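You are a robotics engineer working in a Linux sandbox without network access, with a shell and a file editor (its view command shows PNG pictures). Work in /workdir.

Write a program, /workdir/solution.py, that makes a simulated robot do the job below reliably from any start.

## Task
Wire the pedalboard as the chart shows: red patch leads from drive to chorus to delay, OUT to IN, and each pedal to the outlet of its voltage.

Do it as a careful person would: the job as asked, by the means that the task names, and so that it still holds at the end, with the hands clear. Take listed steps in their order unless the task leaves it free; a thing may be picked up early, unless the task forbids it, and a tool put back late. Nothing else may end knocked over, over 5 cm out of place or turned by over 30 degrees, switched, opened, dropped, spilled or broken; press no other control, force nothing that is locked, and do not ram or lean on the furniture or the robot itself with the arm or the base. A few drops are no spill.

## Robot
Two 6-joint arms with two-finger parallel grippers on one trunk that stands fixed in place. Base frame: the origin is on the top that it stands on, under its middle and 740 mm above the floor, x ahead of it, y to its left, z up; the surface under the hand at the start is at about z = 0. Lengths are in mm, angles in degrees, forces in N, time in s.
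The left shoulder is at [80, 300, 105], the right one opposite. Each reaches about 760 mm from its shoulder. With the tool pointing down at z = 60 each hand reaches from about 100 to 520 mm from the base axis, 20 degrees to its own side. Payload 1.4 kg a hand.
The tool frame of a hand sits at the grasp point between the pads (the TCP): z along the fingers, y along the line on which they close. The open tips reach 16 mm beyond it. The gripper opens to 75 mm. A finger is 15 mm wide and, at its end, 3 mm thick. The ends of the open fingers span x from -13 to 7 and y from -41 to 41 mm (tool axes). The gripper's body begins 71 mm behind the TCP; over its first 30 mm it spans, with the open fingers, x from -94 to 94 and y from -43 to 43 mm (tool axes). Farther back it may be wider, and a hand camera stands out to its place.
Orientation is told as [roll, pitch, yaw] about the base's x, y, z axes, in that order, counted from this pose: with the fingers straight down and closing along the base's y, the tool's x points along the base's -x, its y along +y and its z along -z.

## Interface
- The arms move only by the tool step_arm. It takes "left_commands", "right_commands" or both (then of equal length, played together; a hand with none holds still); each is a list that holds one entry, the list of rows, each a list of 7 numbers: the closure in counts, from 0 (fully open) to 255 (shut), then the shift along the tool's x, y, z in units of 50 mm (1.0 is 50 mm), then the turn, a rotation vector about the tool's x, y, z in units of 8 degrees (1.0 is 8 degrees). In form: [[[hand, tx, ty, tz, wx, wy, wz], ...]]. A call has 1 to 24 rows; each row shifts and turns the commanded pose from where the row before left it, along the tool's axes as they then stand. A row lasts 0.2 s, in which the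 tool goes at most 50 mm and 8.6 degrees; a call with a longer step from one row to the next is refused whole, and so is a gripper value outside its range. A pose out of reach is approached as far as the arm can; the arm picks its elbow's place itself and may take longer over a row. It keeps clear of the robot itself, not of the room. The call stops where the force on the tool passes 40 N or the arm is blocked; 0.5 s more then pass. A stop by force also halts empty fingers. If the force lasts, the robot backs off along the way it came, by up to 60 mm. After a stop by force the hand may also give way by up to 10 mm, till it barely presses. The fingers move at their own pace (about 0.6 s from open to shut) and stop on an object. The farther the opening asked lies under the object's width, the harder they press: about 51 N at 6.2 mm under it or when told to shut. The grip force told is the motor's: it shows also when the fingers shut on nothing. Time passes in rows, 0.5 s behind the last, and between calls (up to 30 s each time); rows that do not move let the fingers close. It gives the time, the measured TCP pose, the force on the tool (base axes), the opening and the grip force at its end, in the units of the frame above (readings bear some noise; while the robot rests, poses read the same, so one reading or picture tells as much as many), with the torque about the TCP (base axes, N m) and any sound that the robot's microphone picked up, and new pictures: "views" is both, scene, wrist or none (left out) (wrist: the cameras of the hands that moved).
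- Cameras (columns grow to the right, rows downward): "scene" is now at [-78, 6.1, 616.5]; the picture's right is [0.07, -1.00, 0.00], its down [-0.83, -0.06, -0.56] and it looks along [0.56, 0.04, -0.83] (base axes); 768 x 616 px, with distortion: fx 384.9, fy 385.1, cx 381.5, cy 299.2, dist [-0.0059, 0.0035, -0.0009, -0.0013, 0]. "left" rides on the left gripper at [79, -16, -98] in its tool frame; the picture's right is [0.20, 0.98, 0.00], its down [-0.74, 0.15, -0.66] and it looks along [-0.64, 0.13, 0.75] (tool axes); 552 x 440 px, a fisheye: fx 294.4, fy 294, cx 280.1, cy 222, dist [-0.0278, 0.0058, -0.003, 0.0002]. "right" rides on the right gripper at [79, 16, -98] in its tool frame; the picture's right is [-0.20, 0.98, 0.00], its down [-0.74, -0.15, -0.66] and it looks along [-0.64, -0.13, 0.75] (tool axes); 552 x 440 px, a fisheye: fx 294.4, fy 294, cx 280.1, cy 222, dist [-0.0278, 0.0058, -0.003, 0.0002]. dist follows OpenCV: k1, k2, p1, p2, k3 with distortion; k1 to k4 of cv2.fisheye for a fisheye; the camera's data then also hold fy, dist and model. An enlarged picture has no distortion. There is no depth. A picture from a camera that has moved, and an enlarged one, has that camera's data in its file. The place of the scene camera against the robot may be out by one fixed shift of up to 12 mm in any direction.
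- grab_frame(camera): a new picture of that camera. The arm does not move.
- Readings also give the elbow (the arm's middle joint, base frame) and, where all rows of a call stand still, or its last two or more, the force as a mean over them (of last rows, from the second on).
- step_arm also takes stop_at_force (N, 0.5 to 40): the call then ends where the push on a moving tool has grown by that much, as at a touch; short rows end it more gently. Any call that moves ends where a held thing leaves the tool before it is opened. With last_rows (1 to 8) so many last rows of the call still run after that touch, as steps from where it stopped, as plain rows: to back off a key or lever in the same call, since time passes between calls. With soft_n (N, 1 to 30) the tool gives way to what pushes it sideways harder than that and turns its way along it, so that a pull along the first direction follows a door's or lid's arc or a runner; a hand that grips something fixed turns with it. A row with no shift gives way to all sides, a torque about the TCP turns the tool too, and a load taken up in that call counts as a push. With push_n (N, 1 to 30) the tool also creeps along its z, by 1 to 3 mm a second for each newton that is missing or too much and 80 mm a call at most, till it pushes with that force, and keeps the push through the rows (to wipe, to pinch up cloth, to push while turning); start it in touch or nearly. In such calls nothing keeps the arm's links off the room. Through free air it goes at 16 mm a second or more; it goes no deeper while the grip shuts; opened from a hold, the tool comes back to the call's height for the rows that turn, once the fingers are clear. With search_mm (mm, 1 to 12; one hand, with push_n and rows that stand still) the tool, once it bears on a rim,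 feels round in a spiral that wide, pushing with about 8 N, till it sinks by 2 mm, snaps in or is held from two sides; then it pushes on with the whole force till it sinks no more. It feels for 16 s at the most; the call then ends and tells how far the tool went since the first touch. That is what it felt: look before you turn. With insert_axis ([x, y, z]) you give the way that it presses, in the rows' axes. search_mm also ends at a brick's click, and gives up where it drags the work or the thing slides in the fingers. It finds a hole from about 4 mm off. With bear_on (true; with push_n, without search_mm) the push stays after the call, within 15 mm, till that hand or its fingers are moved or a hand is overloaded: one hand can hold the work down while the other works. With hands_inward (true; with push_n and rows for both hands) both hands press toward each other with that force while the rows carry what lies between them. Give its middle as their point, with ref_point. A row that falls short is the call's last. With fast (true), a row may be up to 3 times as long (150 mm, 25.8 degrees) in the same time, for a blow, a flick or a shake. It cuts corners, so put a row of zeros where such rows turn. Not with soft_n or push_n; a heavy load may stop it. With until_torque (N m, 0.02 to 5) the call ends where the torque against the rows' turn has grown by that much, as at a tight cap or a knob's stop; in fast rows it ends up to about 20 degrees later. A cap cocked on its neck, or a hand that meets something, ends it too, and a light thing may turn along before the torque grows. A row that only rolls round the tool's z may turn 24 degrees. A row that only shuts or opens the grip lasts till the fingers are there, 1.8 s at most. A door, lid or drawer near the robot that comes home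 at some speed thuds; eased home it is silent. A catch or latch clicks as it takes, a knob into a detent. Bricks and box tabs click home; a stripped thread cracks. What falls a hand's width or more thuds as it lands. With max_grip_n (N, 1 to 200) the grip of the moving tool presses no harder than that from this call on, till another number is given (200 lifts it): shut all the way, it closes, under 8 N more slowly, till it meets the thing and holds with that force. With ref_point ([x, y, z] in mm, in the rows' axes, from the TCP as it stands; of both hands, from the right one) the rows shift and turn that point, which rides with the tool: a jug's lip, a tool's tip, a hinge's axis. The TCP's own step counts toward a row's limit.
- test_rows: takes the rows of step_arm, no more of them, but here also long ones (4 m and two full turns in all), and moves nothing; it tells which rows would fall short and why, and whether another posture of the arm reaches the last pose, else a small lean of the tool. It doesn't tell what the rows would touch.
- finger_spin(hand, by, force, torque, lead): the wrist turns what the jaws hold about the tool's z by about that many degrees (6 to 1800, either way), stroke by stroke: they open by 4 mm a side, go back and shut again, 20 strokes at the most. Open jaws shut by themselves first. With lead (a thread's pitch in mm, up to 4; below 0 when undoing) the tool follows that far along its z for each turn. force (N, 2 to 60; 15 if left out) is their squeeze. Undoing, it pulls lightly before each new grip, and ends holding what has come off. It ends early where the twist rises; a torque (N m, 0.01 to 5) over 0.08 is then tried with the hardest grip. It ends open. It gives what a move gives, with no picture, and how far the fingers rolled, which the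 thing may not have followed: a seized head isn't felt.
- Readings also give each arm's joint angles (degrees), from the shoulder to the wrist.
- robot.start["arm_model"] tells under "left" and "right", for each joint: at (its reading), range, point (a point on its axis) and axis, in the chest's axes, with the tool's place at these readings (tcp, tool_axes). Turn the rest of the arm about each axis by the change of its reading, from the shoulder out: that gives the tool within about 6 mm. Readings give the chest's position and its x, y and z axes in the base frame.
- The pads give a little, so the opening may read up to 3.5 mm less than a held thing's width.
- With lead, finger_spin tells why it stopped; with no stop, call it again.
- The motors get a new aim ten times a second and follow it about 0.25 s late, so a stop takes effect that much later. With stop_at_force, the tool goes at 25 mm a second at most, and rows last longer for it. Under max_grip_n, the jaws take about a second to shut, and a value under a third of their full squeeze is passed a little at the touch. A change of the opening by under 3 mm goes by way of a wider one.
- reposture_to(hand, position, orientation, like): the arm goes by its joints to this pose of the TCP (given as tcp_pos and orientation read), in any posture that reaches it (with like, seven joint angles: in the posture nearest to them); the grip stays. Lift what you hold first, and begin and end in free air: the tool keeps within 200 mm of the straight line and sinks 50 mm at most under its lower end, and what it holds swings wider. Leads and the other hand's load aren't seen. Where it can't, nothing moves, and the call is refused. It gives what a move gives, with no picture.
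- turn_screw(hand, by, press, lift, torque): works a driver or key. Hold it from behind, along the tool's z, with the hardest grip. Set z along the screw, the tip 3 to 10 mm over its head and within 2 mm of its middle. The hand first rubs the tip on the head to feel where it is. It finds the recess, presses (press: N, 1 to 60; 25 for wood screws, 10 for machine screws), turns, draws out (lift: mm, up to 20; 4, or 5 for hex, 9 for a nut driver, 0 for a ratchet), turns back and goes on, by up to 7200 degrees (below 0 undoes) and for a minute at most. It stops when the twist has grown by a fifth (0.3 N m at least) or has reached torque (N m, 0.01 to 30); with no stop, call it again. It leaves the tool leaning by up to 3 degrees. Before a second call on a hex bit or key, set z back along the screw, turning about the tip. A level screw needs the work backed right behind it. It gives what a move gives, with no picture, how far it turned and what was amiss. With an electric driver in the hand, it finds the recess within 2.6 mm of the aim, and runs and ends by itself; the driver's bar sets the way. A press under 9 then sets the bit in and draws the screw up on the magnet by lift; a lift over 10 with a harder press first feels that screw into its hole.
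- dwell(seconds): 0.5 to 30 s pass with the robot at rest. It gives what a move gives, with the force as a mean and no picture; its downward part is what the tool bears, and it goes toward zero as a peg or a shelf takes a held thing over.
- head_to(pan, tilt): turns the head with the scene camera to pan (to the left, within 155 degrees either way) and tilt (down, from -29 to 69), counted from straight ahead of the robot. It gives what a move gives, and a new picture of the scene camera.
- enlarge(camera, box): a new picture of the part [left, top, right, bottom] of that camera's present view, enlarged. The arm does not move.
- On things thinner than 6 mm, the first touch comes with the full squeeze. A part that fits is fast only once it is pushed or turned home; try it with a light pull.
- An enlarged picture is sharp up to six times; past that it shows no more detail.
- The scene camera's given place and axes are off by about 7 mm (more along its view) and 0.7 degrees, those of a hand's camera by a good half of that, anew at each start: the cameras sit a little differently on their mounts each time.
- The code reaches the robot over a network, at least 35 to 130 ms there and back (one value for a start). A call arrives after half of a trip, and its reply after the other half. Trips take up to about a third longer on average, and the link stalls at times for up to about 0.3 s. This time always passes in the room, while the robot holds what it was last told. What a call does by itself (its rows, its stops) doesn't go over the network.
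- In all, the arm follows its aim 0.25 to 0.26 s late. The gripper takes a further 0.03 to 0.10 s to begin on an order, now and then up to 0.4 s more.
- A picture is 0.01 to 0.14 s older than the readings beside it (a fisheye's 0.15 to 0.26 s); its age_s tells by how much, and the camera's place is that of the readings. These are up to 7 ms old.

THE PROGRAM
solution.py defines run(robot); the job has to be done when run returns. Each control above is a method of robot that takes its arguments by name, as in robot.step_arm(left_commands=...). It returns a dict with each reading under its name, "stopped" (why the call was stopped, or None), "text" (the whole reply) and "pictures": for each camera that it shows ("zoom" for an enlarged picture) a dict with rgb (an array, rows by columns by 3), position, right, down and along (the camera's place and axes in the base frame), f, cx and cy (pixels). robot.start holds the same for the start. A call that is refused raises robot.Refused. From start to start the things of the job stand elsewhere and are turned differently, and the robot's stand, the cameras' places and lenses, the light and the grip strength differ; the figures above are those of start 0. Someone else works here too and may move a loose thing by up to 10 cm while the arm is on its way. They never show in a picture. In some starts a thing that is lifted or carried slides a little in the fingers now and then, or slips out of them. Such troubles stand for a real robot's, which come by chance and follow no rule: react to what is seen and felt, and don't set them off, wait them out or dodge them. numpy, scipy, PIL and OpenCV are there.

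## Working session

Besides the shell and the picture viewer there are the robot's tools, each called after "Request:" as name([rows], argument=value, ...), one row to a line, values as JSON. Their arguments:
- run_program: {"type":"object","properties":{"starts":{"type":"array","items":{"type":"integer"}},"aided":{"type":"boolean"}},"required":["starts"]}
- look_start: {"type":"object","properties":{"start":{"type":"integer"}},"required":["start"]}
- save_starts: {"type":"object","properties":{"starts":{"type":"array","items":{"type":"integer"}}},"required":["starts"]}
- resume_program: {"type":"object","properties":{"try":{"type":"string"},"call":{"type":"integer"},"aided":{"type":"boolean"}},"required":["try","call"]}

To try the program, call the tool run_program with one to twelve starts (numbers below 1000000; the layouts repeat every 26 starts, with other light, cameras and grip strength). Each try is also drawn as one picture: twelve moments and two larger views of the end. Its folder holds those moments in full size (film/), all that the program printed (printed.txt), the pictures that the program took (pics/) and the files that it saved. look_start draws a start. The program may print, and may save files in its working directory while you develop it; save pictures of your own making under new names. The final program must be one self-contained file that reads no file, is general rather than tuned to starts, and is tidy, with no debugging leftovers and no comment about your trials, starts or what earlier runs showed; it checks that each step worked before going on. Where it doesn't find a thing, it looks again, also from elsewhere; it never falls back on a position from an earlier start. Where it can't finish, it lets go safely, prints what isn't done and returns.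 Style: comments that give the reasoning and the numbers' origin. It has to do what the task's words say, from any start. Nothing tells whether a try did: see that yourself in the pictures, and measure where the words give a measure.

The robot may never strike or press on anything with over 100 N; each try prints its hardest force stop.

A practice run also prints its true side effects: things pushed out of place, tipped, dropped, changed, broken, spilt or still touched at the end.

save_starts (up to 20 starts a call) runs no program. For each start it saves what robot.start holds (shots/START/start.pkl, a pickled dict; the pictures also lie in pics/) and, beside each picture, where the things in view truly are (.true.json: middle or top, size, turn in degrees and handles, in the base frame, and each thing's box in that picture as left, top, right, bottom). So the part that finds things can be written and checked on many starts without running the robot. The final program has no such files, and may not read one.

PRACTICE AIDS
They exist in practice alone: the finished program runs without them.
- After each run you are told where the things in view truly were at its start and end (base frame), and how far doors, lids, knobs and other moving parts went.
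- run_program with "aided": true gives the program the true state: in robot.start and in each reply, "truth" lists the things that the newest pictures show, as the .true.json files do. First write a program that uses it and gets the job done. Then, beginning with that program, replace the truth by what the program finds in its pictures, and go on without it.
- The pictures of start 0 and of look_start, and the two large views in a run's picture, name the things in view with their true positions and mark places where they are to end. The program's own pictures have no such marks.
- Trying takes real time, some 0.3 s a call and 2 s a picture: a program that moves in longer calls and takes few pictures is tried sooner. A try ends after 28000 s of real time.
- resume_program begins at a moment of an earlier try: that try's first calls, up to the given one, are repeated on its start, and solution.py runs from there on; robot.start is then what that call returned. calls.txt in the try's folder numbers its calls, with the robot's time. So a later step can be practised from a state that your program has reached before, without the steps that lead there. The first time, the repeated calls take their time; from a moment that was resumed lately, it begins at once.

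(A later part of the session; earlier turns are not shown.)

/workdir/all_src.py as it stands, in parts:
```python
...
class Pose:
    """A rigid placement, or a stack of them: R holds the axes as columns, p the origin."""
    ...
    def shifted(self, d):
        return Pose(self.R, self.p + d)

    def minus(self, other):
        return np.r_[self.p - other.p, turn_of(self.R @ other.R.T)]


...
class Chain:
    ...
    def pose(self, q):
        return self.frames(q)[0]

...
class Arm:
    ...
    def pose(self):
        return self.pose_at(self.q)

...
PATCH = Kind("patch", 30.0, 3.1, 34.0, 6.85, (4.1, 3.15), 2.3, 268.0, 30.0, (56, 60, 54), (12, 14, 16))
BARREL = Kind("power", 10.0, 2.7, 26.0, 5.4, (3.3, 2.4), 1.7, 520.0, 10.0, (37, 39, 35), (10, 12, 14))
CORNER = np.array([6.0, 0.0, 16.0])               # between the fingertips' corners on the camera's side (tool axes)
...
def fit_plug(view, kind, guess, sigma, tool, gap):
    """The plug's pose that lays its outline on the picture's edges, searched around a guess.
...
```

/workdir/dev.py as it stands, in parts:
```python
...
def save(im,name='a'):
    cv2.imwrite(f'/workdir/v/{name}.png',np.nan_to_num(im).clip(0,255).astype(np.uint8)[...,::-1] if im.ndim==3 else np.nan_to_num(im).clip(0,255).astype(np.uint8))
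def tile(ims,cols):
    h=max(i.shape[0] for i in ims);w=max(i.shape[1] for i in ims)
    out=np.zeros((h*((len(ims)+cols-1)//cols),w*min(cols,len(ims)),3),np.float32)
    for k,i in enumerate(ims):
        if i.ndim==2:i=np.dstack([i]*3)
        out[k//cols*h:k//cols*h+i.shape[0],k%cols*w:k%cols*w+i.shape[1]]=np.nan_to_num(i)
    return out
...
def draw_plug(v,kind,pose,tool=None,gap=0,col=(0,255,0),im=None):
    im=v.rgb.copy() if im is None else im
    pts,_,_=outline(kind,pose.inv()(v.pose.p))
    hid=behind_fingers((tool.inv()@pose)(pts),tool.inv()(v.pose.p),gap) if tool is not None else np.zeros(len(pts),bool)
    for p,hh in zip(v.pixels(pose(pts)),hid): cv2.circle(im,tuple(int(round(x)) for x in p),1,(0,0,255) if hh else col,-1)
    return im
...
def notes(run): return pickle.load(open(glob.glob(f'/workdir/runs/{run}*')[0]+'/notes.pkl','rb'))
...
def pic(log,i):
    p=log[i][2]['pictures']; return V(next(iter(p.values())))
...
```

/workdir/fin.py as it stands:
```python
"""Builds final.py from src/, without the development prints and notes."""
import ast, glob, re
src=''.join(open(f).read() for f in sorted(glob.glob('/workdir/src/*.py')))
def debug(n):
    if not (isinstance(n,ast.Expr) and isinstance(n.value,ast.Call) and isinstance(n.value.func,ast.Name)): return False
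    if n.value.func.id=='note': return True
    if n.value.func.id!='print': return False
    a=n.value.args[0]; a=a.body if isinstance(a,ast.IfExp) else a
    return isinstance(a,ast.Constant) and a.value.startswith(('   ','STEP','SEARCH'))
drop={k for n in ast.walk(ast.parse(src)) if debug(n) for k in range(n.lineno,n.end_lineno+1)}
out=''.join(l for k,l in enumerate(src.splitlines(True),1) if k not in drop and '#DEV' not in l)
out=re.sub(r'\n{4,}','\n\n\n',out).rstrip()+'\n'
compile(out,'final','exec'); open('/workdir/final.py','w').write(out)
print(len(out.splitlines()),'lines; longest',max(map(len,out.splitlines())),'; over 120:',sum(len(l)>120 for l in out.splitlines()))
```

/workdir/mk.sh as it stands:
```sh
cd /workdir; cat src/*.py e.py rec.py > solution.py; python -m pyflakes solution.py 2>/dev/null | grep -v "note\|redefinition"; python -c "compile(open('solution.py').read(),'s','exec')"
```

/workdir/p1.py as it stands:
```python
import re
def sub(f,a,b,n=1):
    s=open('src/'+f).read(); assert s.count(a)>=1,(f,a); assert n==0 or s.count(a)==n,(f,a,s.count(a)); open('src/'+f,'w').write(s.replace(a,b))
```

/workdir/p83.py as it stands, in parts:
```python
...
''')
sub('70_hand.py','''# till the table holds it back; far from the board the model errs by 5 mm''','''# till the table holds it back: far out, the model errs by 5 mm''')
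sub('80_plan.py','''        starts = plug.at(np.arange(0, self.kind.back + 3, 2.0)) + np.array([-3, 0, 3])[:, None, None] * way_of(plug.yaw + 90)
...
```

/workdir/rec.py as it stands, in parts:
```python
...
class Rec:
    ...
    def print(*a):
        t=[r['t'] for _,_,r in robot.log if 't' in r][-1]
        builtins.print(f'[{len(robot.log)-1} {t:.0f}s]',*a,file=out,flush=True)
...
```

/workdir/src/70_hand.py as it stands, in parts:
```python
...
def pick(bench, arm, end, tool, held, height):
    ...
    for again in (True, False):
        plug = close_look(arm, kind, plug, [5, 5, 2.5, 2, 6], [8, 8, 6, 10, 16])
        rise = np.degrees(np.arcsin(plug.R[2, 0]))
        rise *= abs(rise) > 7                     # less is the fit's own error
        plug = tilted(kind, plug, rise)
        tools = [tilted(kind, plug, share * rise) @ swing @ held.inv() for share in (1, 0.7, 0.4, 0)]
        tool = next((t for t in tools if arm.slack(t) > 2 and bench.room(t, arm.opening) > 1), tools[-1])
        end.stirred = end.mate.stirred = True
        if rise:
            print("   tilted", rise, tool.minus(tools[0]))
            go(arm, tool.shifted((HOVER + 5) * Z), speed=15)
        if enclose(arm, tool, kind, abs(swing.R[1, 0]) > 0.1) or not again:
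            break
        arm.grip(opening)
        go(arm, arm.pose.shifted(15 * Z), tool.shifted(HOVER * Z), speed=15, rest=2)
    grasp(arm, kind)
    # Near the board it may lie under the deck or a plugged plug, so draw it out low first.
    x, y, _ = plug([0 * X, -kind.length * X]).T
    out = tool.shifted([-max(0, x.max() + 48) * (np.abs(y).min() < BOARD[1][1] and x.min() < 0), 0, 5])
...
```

View /workdir/v/a.png

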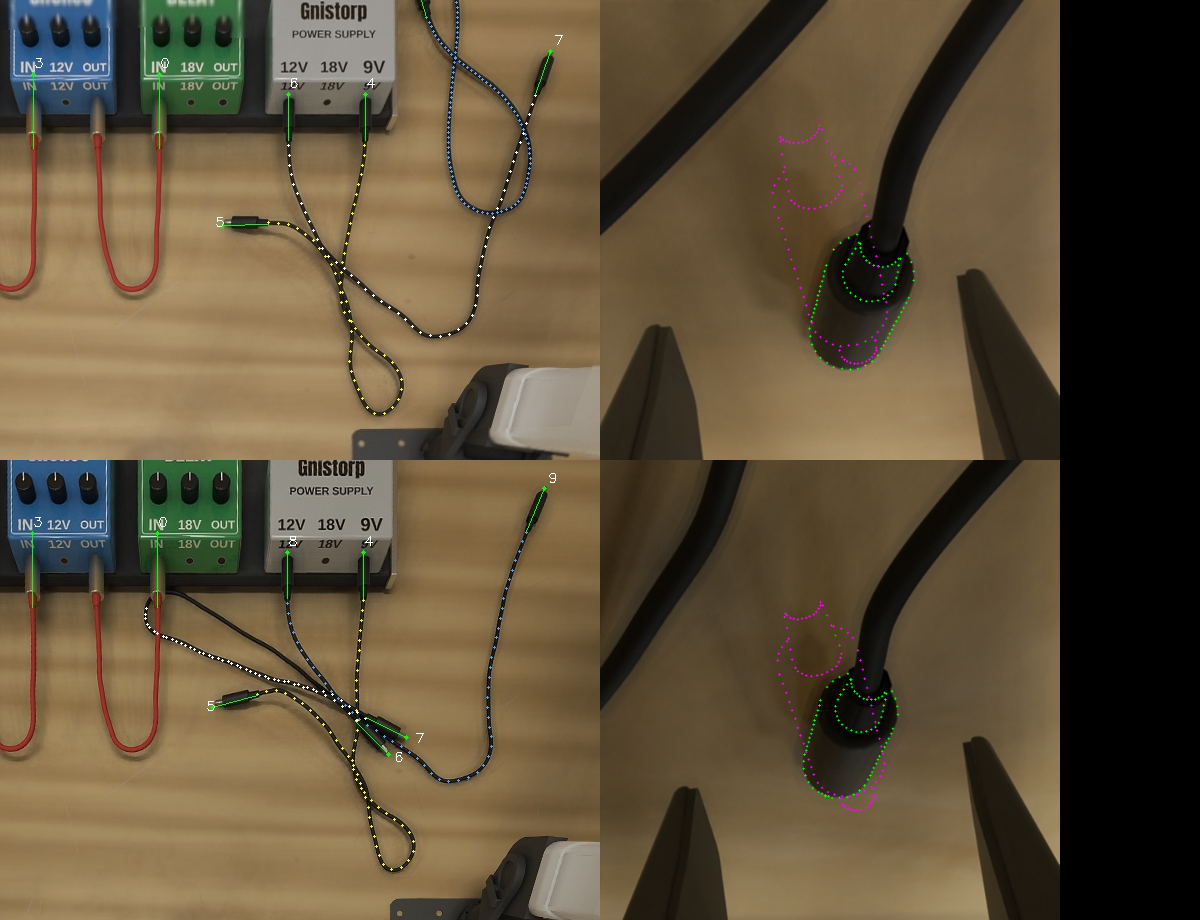

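```bash
cd /workdir && cat > t83.py <<'E'
from dev import *
ims=[]
cases=[]
for d in sorted(glob.glob('runs/03[3-7]_*')+glob.glob('runs/041_*')):
    r=d[5:]
    if not os.path.exists(d+'/notes.pkl'): continue
    for w,i,k in notes(r):
        if w=='fit' and k['gap']>16 and k['sigma'][2]==2.5 and np.degrees(np.arcsin(k['plug'][0][2,0]))<-7: cases.append((r,i,k))
print(len(cases))
for r,n,k in cases:
    L=loadlog(r); kind=BARREL if k['kind']=='power' else PATCH
    v=pic(L,n); v.pose=Pose(*k['view']); p0=Pose(*k['plug']); tool=Pose(*k['tool'])
    _,s0=fit_plug(v,kind,p0,[.3,.3,.3,.3,.3],tool,k['gap'])
    p=p0
    for _ in range(2):
        ray=p.p-v.pose.p
        g=p.shifted(ray*(kind.profile[1,1]-p.p[2])/ray[2])
        p,s=fit_plug(v,kind,g,[4,2,2,8,5],tool,k['gap'])
    rise=lambda p:round(np.degrees(np.arcsin(p.R[2,0])))
    nxt=[l for l in open(f'runs/{r}/out.txt') if 'Setback' in l and n<int(l[1:].split()[0])<n+10]
    print(r,n,kind.name,round(s0,2),rise(p0),p0.p[2].round(1),'->',round(s,2),rise(p),p.p[2].round(1),'grip moves',p(-30*X)-p0(-30*X),nxt[:1])
    if len(ims)<12 and rise(p0)<-12: ims.append(cv2.resize(draw_plug(v,kind,p,im=draw_plug(v,kind,p0,col=(255,0,255))),(400,400)))
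save(tile(ims,4))
E
python t83.py
```

```text
11
033_start193 417 patch 0.64 -9 -1.1 -> 0.65 -9 -0.5 grip moves [-0.22 -0.94  0.71] []
034_start220 256 patch 0.56 -20 -0.4 -> 0.56 -20 0.3 grip moves [-0.42 -1.14  0.91] []
035_start243 1172 power 0.56 -21 -0.6 -> 0.56 -22 0.4 grip moves [-0.2   1.65  1.41] []
037_start268 610 power 0.55 -19 -0.2 -> 0.56 -20 1.3 grip moves [-0.98  2.33  2.06] []
037_start272 227 patch 0.52 -18 1.1 -> 0.53 -18 1.6 grip moves [-0.28 -0.77  0.64] []
037_start293 472 power 0.51 -7 5.0 -> 0.52 -7 4.8 grip moves [ 0.18  0.23 -0.22] []
041_start338 361 patch 0.56 -20 -0.7 -> 0.56 -20 -0.3 grip moves [-0.12 -0.6   0.44] []
041_start341 458 power 0.65 -21 2.7 -> 0.65 -22 2.9 grip moves [-0.01 -0.32  0.24] ['[465 524s] Setback: the right hand holds 0.0 mm instead of 10.8\n']
041_start343 417 power 0.63 -19 -3.3 -> 0.62 -22 0.3 grip moves [ 1.28 -6.11  5.04] ['[424 486s] Setback: the right hand holds 0.7 mm instead of 10.8\n']
041_start348 354 patch 0.5 -21 -0.5 -> 0.5 -21 -0.2 grip moves [-0.16 -0.44  0.35] []
041_start350 235 patch 0.56 -18 0.8 -> 0.56 -18 1.0 grip moves [-0.09 -0.23  0.2 ] []
```

View /workdir/v/a.png

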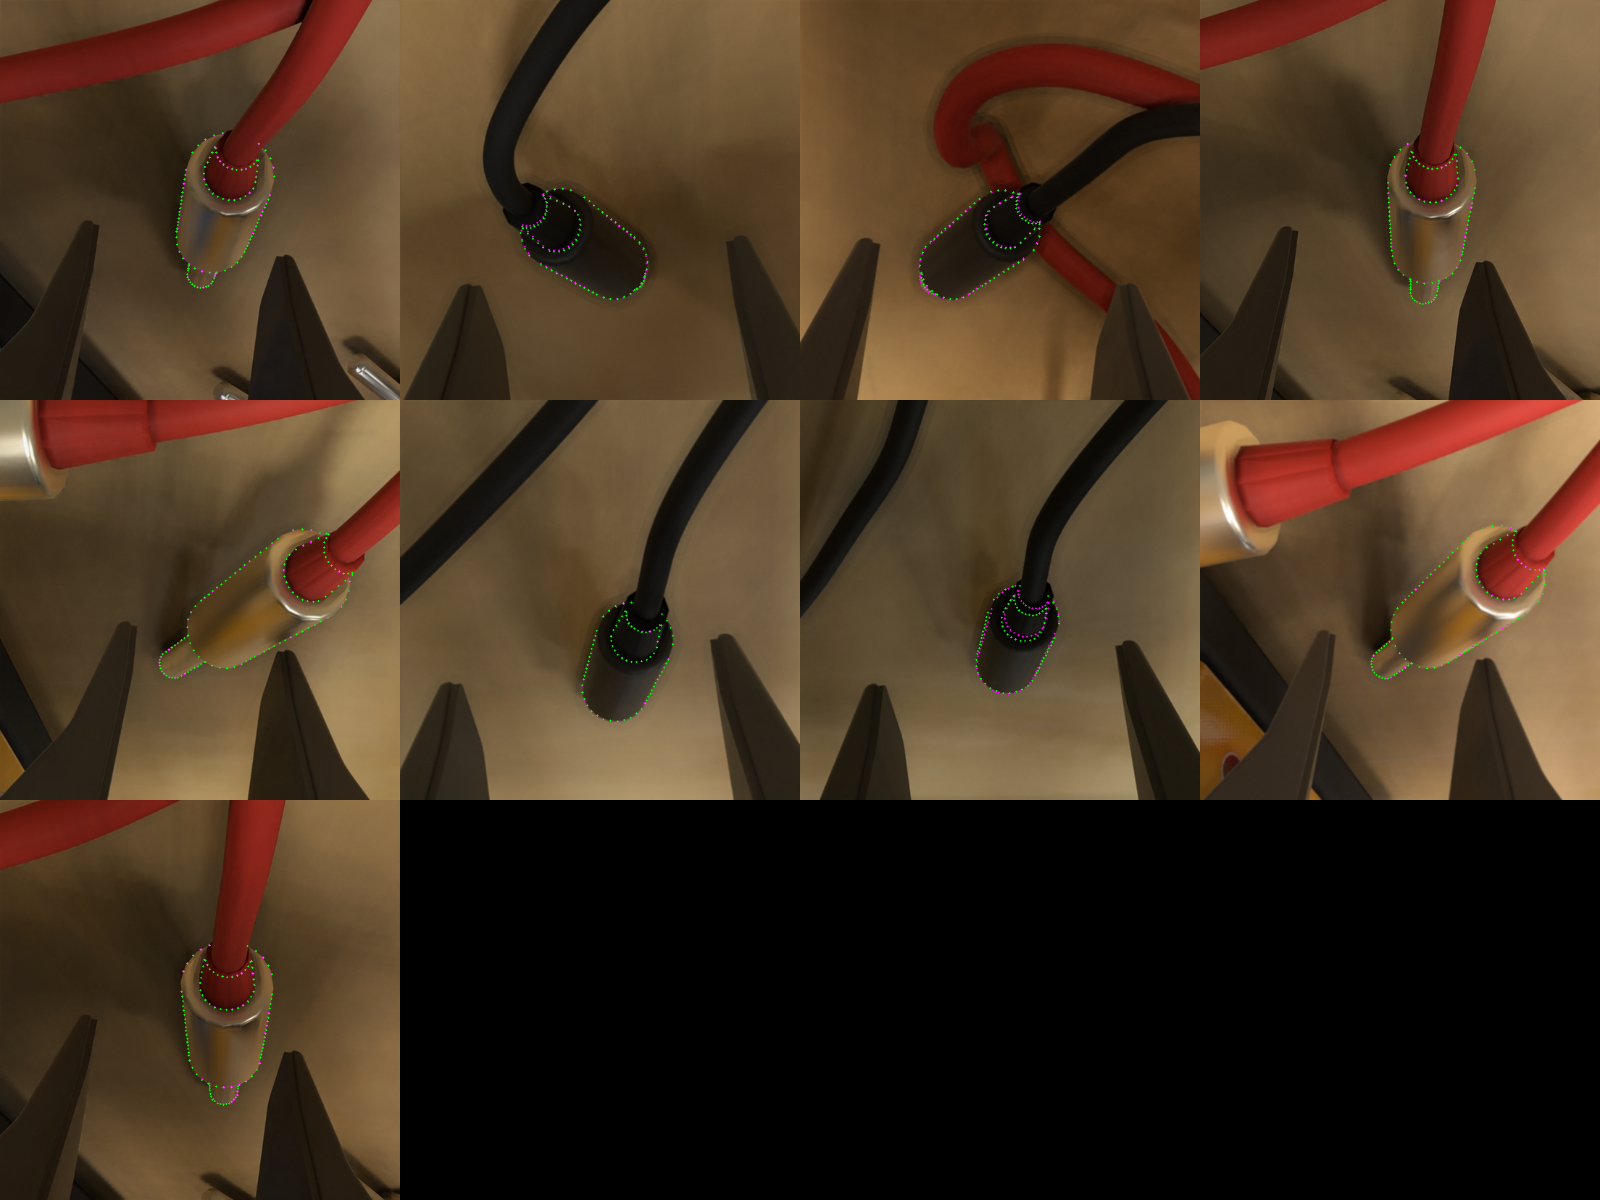

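```bash
cd /workdir && cat > p85.py <<'E'
from p1 import sub
sub('70_hand.py','''        if rise:
            print("   tilted", rise, tool.minus(tools[0]))
''','''        if rise:                                  # no table keeps it between the fingers, so reach 8 mm under its axis
            tool = tool.shifted(-np.clip(tool(CORNER)[2], 0, 8 - kind.radius) * Z)
            print("   tilted", rise, tool.minus(tools[0]))
''')
E
PYTHONPATH=. python p85.py; awk -F'[][ ]' '$2>=44 && $2<=102' runs/041_start341/out.txt | cut -c1-200; echo "STEPS=5; INJECT=('041_start341',452)" > e.py; sh mk.sh
```

```text
[44 57s] look base [-388.   -21.5] 1.1 [0.94, 0.97, 0.92, 0.77, 1.0, 1.0, 1.0, 0.97, 1.0, 1.0] mates 0-1:14 2-3:14 4-5:14 6-7:14 8-9:14
[44 57s] STEP tow 8 [ 218.7 -245.5] -22 right cost 0.0 None ([117.0, -307.0], 25) ([26.0, -192.0], [-40.0, -383.0])
[46 64s]    cable at (np.float64(1.0292804322279374), array([0. , 3.2, 0. ]))
[47 65s]    down 19.0 [ 1.3 -0.7 -0.1  0.1 -0.2  0. ] [ 0.3 -0.2  1.1]
[48 66s]    down 16.0 [-0.9  0.1 -0.7 -0.1  0.1 -0.1] [3.9 0.3 1. ]
[49 68s]    down -2 [-1.7 -1.5  4.7  0.   0.5  0.2] [4.9 2.4 8.5]
[50 69s]    pinch 3.0 5.0
[51 70s]    trace 
[51 70s] Setback: the right arm was stopped (stopped in row 1 (right hand): the held thing left the tool; the commanded pose is now the measured one)
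[59 75s] look base [-388.   -21.5] 1.1 [0.92, 0.97, 0.91, 0.76, 1.0, 1.0, 1.0, 0.97, 1.0, 1.0] mates 0-1:14 2-3:14 4-5:14 6-7:14 8-9:14
[59 75s] STEP tow 8 [ 216.5 -245.2] -21 right cost 2.0 None ([117.0, -307.0], 25) ([26.0, -194.0], [-40.0, -383.0])
[61 82s]    cable at (np.float64(1.0374447204462014), array([0. , 2.8, 0. ]))
[62 84s]    down 19.0 [-0.3 -0.8 -2.5 -0.1  0.3 -0. ] [-0.9 -0.7  2.2]
[63 84s]    down 16.0 [ 0.1 -1.  -1.3 -0.2  0.2 -0.3] [4.3 0.1 1.5]
[64 86s]    down -2 [-1.9 -0.7  5.1  0.2 -0.1  0.2] [7.5 0.9 5.5]
[65 87s]    pinch 3.4 5.0
[66 88s]    trace 
[66 88s] Setback: the right arm was stopped (stopped in row 1 (right hand): the held thing left the tool; the commanded pose is now the measured one)
[74 93s] look base [-388.   -21.5] 1.1 [0.96, 0.97, 0.89, 0.77, 1.0, 1.0, 1.0, 0.96, 1.0, 1.0] mates 0-1:14 2-3:14 4-5:14 6-7:14 8-9:14
[74 93s] STEP tow 9 [ 204.7 -283.1] -22 right cost 4.0 None ([117.0, -307.0], 25) ([26.0, -196.0], [-40.0, -383.0])
[76 100s]    cable at (np.float64(1.034011449880036), array([0. , 2.8, 0. ]))
[77 101s]    down 19.0 [ 0.2 -1.3 -5.2 -0.1  0.5 -0.3] [ 0.6 -0.7  1.5]
[78 102s]    down 16.0 [-0.3 -0.2 -2.1 -0.2  0.4  0.1] [3.2 0.3 0.3]
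[79 104s]    down -2 [-2.  -0.4  5.6 -0.1  0.2 -0. ] [8.4 0.3 4.2]
[80 105s]    pinch 3.1 7.3
[94 115s]    towed 3.1 [-3.7  0.4  2.3  0.1  0.7 -0. ] [0.6 1.  2. ]
[101 119s] look base [-388.   -21.5] 1.1 [0.92, 0.97, 0.91, 0.75, 1.0, 1.0, 1.0, 0.97, 1.0, 1.0] mates 0-1:14 2-3:14 4-5:14 6-7:14 8-9:14
```

Request:
resume_program(try="runs/041_start341", call=452)

```text
start 341: the program ran to its end; ended at 666 s after 158 calls; force stops 0; side effects: none; picture: runs/042_start341/film.png
truly, at the start (base frame, mm): red patch lead middle [266.0, 319.0, 3.0]; patch plug middle [275.0, 214.0, 7.0], turned -52.0 degrees; patch plug middle [235.0, 219.0, 7.0], turned -60.0 degrees; red patch lead middle [199.0, 187.0, 3.0]; patch plug middle [265.0, 105.0, 7.0], turned -18.0 degrees; patch plug middle [229.0, 87.0, 7.0], turned -26.0 degrees; black power lead middle [217.0, -224.0, 2.0]; black power plug middle [227.0, -74.0, 6.0], turned -4.0 degrees; black power plug middle [266.0, -82.0, 6.0], turned 0.0 degrees; black power lead middle [348.0, -148.0, 2.0]; black power plug middle [329.0, 2.0, 6.0], turned 7.0 degrees; black power plug middle [369.0, 1.0, 6.0], turned 10.0 degrees; black power lead middle [472.0, -224.0, 28.0]; black power plug middle [616.0, -242.0, 6.0], turned 53.0 degrees; black power plug middle [600.0, -279.0, 6.0], turned 65.0 degrees; pedalboard middle [465.0, 8.0, 40.0], turned -91.0 degrees
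truly, at the end (base frame, mm): red patch lead middle [289.0, 136.0, 26.0]; patch plug middle [390.0, 165.0, 40.0], turned -89.0 degrees; patch plug middle [390.0, 107.0, 40.0], turned -74.0 degrees; red patch lead middle [288.0, 23.0, 25.0]; patch plug middle [389.0, 47.0, 40.0], turned -89.0 degrees; patch plug middle [388.0, -11.0, 40.0], turned -79.0 degrees; black power lead middle [308.0, -6.0, 31.0]; black power plug middle [384.0, 195.0, 40.0], turned -83.0 degrees; black power plug middle [379.0, -205.0, 40.0], turned 80.0 degrees; black power lead middle [257.0, -28.0, 20.0]; black power plug middle [380.0, -133.0, 40.0], turned 82.0 degrees; black power plug middle [383.0, 77.0, 40.0], turned 79.0 degrees; black power lead middle [416.0, -327.0, 4.0]; black power plug middle [530.0, -275.0, 6.0], turned 106.0 degrees; black power plug middle [569.0, -299.0, 6.0], turned 106.0 degrees; pedalboard middle [466.0, 8.0, 40.0], turned -91.0 degrees
```

```bash
cd /workdir && tail -n 45 runs/042_start341/out.txt | cut -c1-200; echo "STEPS=4; INJECT=('041_start343',411)" > e.py; sh mk.sh
```

```text
[100 571s]    down 16.0 [-1.3  1.8  0.2  0.2 -0.   0.1] [ 1.6 -0.6  2.1]
[101 572s]    down 6.5 [ 1.5 -0.7  2.4 -0.1 -0.1  0.1] [0.1 0.1 2.9]
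[102 573s]    round 11.4 0.0
[103 574s]    down -1 [-0.4 -0.9  2.9 -0.1 -0.1 -0.1] [ 3.6 -3.8  6.7]
[109 580s]    gap 9.6
[123 590s]    sight left 8 [ 0.  -0.5 -0.7 -0.1 -0.  -0.2]
[123 590s]    tip [-28.3  -2.   30.8  -0.6   0.   -0. ] [ 3.4 -3.2  1.1] 9.6
[125 591s]    fit 0.54 [-2.5  0.2 -1.3] [-0.  -0.1  0.3]
[126 591s]    sight left 4 [ 0.3 -0.2 -0.1 -0.1 -0.1 -0.3]
[126 591s]    tip [-20.7  -0.5  -2.1  -0.4   0.4  -0. ] [-1.1 -1.1  2.2] 9.6
[128 593s]    sight left 5 [-0.3 -0.4 -0.3 -0.2  0.1 -0. ]
[128 593s]    tip [-11.5  -1.7   0.7  -0.6   0.3  -0.1] [-6.   0.5 -1.3] 9.6
[129 594s]    before [-4.7 -0.5 -0. ]
[130 596s]    touched [ 2.3  0.5 -1.4]
[131 597s]    entered [ 3.8  1.1 -1.1]
[132 599s]    pushed 10 [14.1  2.2 -0.4] [-17.7   2.1  -1.4] snap
[140 604s] look base [-388.   -21.5] 1.1 [None, None, None, None, None, None, None, 1.0, 1.0, 1.0] mates 0-1:14 2-3:14 4-5:14 6-7:14 8-9:14
[141 604s] STEP plug 7 [  57.1 -402.4] -19 right cost 0.4 ('chorus', 1) None ('pitch', 20, '')
[143 609s]    fit 0.51 [ 4.2  1.3 -0.7] [-0.   2.6  0.3]
[144 610s]    down 19.0 [ 3.  -0.   2.  -0.1 -0.5  0.2] [-4.7  0.7 -0.7]
[145 612s]    down 16.0 [-1.7 -1.3 -0.3 -0.   0.2 -0.3] [0.7 0.5 2.4]
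[146 612s]    down 6.5 [ 0.6  1.5  0.9 -0.  -0.1  0.2] [ 0.5 -1.   2.1]
[147 614s]    round 11.5 0.0
[148 614s]    down -1 [-0.3 -1.   2.6 -0.1  0.2 -0.1] [0.5 1.  5. ]
[154 619s]    gap 9.7
[181 639s]    sight right 16 [ 2.1  0.1 -2.   0.   0.6 -0.2]
[181 639s]    tip [-26.8   0.5  29.3   0.4   0.4  -0.3] [-3.9 -8.5 -2.6] 9.7
[183 641s]    fit 0.6 [-1.9 -0.  -0. ] [ 0.   2.9 -0.2]
[184 641s]    sight right 12 [-0.3  0.7 -1.6  0.1  0.8 -0. ]
[184 641s]    tip [-21.5   1.   -3.8  -0.    3.1   0.1] [-0.5  0.2  1.5] 9.7
[186 643s]    sight right 11 [-0.5  0.4 -1.1 -0.   0.5  0. ]
[186 643s]    tip [-12.9  -0.4  -4.9  -0.6   1.    0.3] [-1.8 -1.3 -0.2] 9.7
[187 644s]    before [-3.2  1.2  2.7]
[188 645s]    before [-1.8 -0.3  2.6]
[190 648s]    before [-7.4  2.3  0.5]
[191 649s]    before [-6.1 -1.3 -0.9]
[192 650s]    before [-4.4  1.3  4.5]
[193 651s]    touched [ 0.5 -2.3  4.2]
[194 652s]    entered [ 1.5 -1.9  4.9]
[195 654s]    pushed 10 [ 4.7 -2.   5.4] [-19.2  -9.9  -3.1] 
[197 656s]    sight right 11 [ 1.6 -1.  -2.  -0.2  0.5 -0.1]
[197 656s]    tip [ 2.7 -0.1 -0.   0.2  0.  -0.1] [4.9 8.  1.6] 9.7
[198 659s]    pushed 12 [16.1 -1.8  0.1] [-19.7  -9.9  -4.7] snap
[202 666s]    STUCK
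[202 666s] Not done: the power lead between the supply and the delay.
```

Request:
resume_program(try="runs/041_start343", call=411)

```text
start 343: the program ran to its end; ended at 565 s after 93 calls; force stops 0; side effects: none; picture: runs/043_start343/film.png
truly, at the start (base frame, mm): red patch lead middle [216.0, 229.0, 3.0]; patch plug middle [237.0, 127.0, 7.0], turned -45.0 degrees; patch plug middle [197.0, 127.0, 7.0], turned -53.0 degrees; red patch lead middle [354.0, 281.0, 3.0]; patch plug middle [358.0, 177.0, 7.0], turned -55.0 degrees; patch plug middle [318.0, 183.0, 7.0], turned -63.0 degrees; black power lead middle [299.0, -217.0, 7.0]; black power plug middle [218.0, -93.0, 6.0], turned 12.0 degrees; black power plug middle [255.0, -72.0, 5.0], turned 24.0 degrees; black power lead middle [322.0, -136.0, 4.0]; black power plug middle [330.0, 12.0, 5.0], turned -10.0 degrees; black power plug middle [370.0, 8.0, 5.0], turned -9.0 degrees; black power lead middle [309.0, -204.0, 4.0]; black power plug middle [449.0, -262.0, 5.0], turned 54.0 degrees; black power plug middle [425.0, -296.0, 5.0], turned -117.0 degrees; pedalboard middle [471.0, 53.0, 40.0], turned -90.0 degrees
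truly, at the end (base frame, mm): red patch lead middle [293.0, 63.0, 26.0]; patch plug middle [394.0, 91.0, 40.0], turned -89.0 degrees; patch plug middle [394.0, 33.0, 40.0], turned 83.0 degrees; red patch lead middle [292.0, 179.0, 29.0]; patch plug middle [394.0, 209.0, 40.0], turned -90.0 degrees; patch plug middle [394.0, 151.0, 40.0], turned -71.0 degrees; black power lead middle [317.0, 38.0, 35.0]; black power plug middle [388.0, 239.0, 40.0], turned -90.0 degrees; black power plug middle [388.0, -161.0, 40.0], turned 89.0 degrees; black power lead middle [308.0, -238.0, 8.0]; black power plug middle [388.0, -89.0, 40.0], turned -89.0 degrees; black power plug middle [481.0, -343.0, 6.0], turned -112.0 degrees; black power lead middle [335.0, -61.0, 5.0]; black power plug middle [262.0, -193.0, 9.0], turned -103.0 degrees; black power plug middle [255.0, -181.0, 5.0], turned 134.0 degrees; pedalboard middle [471.0, 53.0, 40.0], turned -90.0 degrees
```

```bash
cd /workdir && tail -n 45 runs/043_start343/out.txt | cut -c1-200; : > e.py
```

```text
[25 32s] look base [-403.   -48.9] -0.6 [0.99, 0.98, 0.99, 0.91, 1.0, 1.0, 1.0, 1.0, 0.98, 0.92] mates 0-1:14 2-3:14 4-5:14 6-7:14 8-9:14
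[27 41s]    tips None
[29 42s]    tips None
[31 44s]    tips [-7.6  2.8  5. ]
[33 46s]    tips [-7.6  2.8  5. ]
[35 48s]    sight right 11 [  5.1 -12.1  -9.2  -4.4   0.1   3.7]
[37 51s]    sight right 14 [-0.6  0.9  1.6  0.6  0.9  0.3]
[39 54s]    sight right 22 [-0.  -1.5  1.7 -0.1  0.   0. ]
[39 54s]    errors [ 0.6  0.6  0.6  1.9  2.4 -3.1 11.1  0.4 -1.1]
[51 482s] look base [-403.1  -48.9] -0.6 [None, None, None, None, None, 1.0, 0.85, 0.91, None, 1.0] mates 0-1:14 2-3:14 4-5:14 6-7:14 8-9:14
[55 482s] STEP carry 5 [-111.2  -94.8] 105 right cost 5.6 None ([-130.0, -80.0], -20) ('pitch', 20, '')
[57 490s]    wider 0.26 0.64
[57 490s]    fit 0.64 [8.  4.3 2.6] [  0.   19.  -14.9]
[57 490s]    tilted -18.823925627717887 [ 0.   0.  -2.6  0.   0.   0. ]
[59 493s]    down 19.0 [-0.1 -2.1 -0.7 -0.5  0.3 -0.4] [0.3 0.2 2.8]
[60 494s]    down 16.0 [ 0.9  1.4  1.1  0.1 -0.5  0.2] [3.7 3.7 0.7]
[61 495s]    down 6.5 [-0.2 -1.4 -1.2  0.1  0.1  0. ] [-0.7  0.   2.7]
[62 496s]    round 11.1 0.1
[63 497s]    down -1 [-0.8  0.9  1.8 -0.1  0.  -0.1] [-0.7 -1.1  2.6]
[69 502s]    gap 9.4
[94 522s] look base [-403.1  -48.9] -0.6 [None, None, None, None, None, 1.0, 0.85, 0.91, None, 1.0] mates 0-1:14 2-3:14 4-5:14 6-7:14 8-9:14
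[95 522s] STEP plug 5 [-120.5  -77.7] 35 left cost 0.0 ('drive', 1) None ('pitch', 20, '')
[97 529s]    fit 0.53 [-1.5 -2.6 -0.8] [-0.   1.1 -0.8]
[98 530s]    down 19.0 [ 0.8  0.4  3.6 -0.3 -0.4  0. ] [-2.4  6.4 -0.5]
[99 531s]    down 16.0 [-0.2 -0.2 -0.7 -0.   0.1 -0. ] [ 0.9 -0.3  1.4]
[100 532s]    down 6.5 [-0.1  0.5  1.  -0.1 -0.1  0.1] [-0.  -0.4  1.6]
[101 533s]    round 11.7 0.1
[102 534s]    down -1 [ 2.1  0.2  2.  -0.1 -0.1  0. ] [-0.8  0.9  3.6]
[108 539s]    gap 9.4
[122 548s]    sight left 9 [ 0.3 -0.4 -0.  -0.2 -0.2 -0.1]
[122 548s]    tip [-28.2  -1.5  29.7  -0.6   0.1  -0. ] [ 4.5 -1.9  2.9] 9.4
[124 550s]    fit 0.56 [-1.2 -0.1  0.2] [0.  1.8 1.2]
[125 550s]    sight left 4 [ 2.1 -0.2  0.1 -0.2 -0.4 -0.2]
[125 550s]    tip [-17.1   0.2  -3.6  -0.4   2.1   1. ] [-1.1 -1.3  2.9] 9.4
[127 552s]    sight left 4 [ 1.3  0.3 -0.1 -0.2 -0.2 -0.2]
[127 552s]    tip [-12.1  -0.6  -4.1  -0.2   0.8  -0.2] [-4.  -0.2 -2.1] 9.4
[128 553s]    before [-4.4  0.1  3.2]
[129 554s]    before [-3.6 -0.5 -0.8]
[130 555s]    before [0.  0.5 0.6]
[131 556s]    touched [ 2.1 -0.7  0.4]
[132 557s]    entered [ 3.1 -0.4  0.2]
[133 559s]    pushed 10 [14.3  1.3 -0.2] [-15.8   1.3  -2.5] snap
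[137 565s]    STUCK
[137 565s] Not done: the power lead between the supply and the chorus.
[137 565s] Not done: the power lead between the supply and the delay.
```

```bash
cd /workdir && grep -c Setback runs/042_start341/out.txt runs/043_start343/out.txt; grep "tilted\|gap" runs/042_start341/out.txt | head -3; cat e.py; sh mk.sh; python fin.py; rm -rf src_old12; cp -r src src_old12
```

```text
runs/042_start341/out.txt:0
runs/043_start343/out.txt:0
[57 529s]    tilted -21.56654520174032 [ 0.   0.  -2.6  0.   0.   0. ]
[69 541s]    gap 9.4
[109 580s]    gap 9.6
2398 lines; longest 120 ; over 120: 0
```

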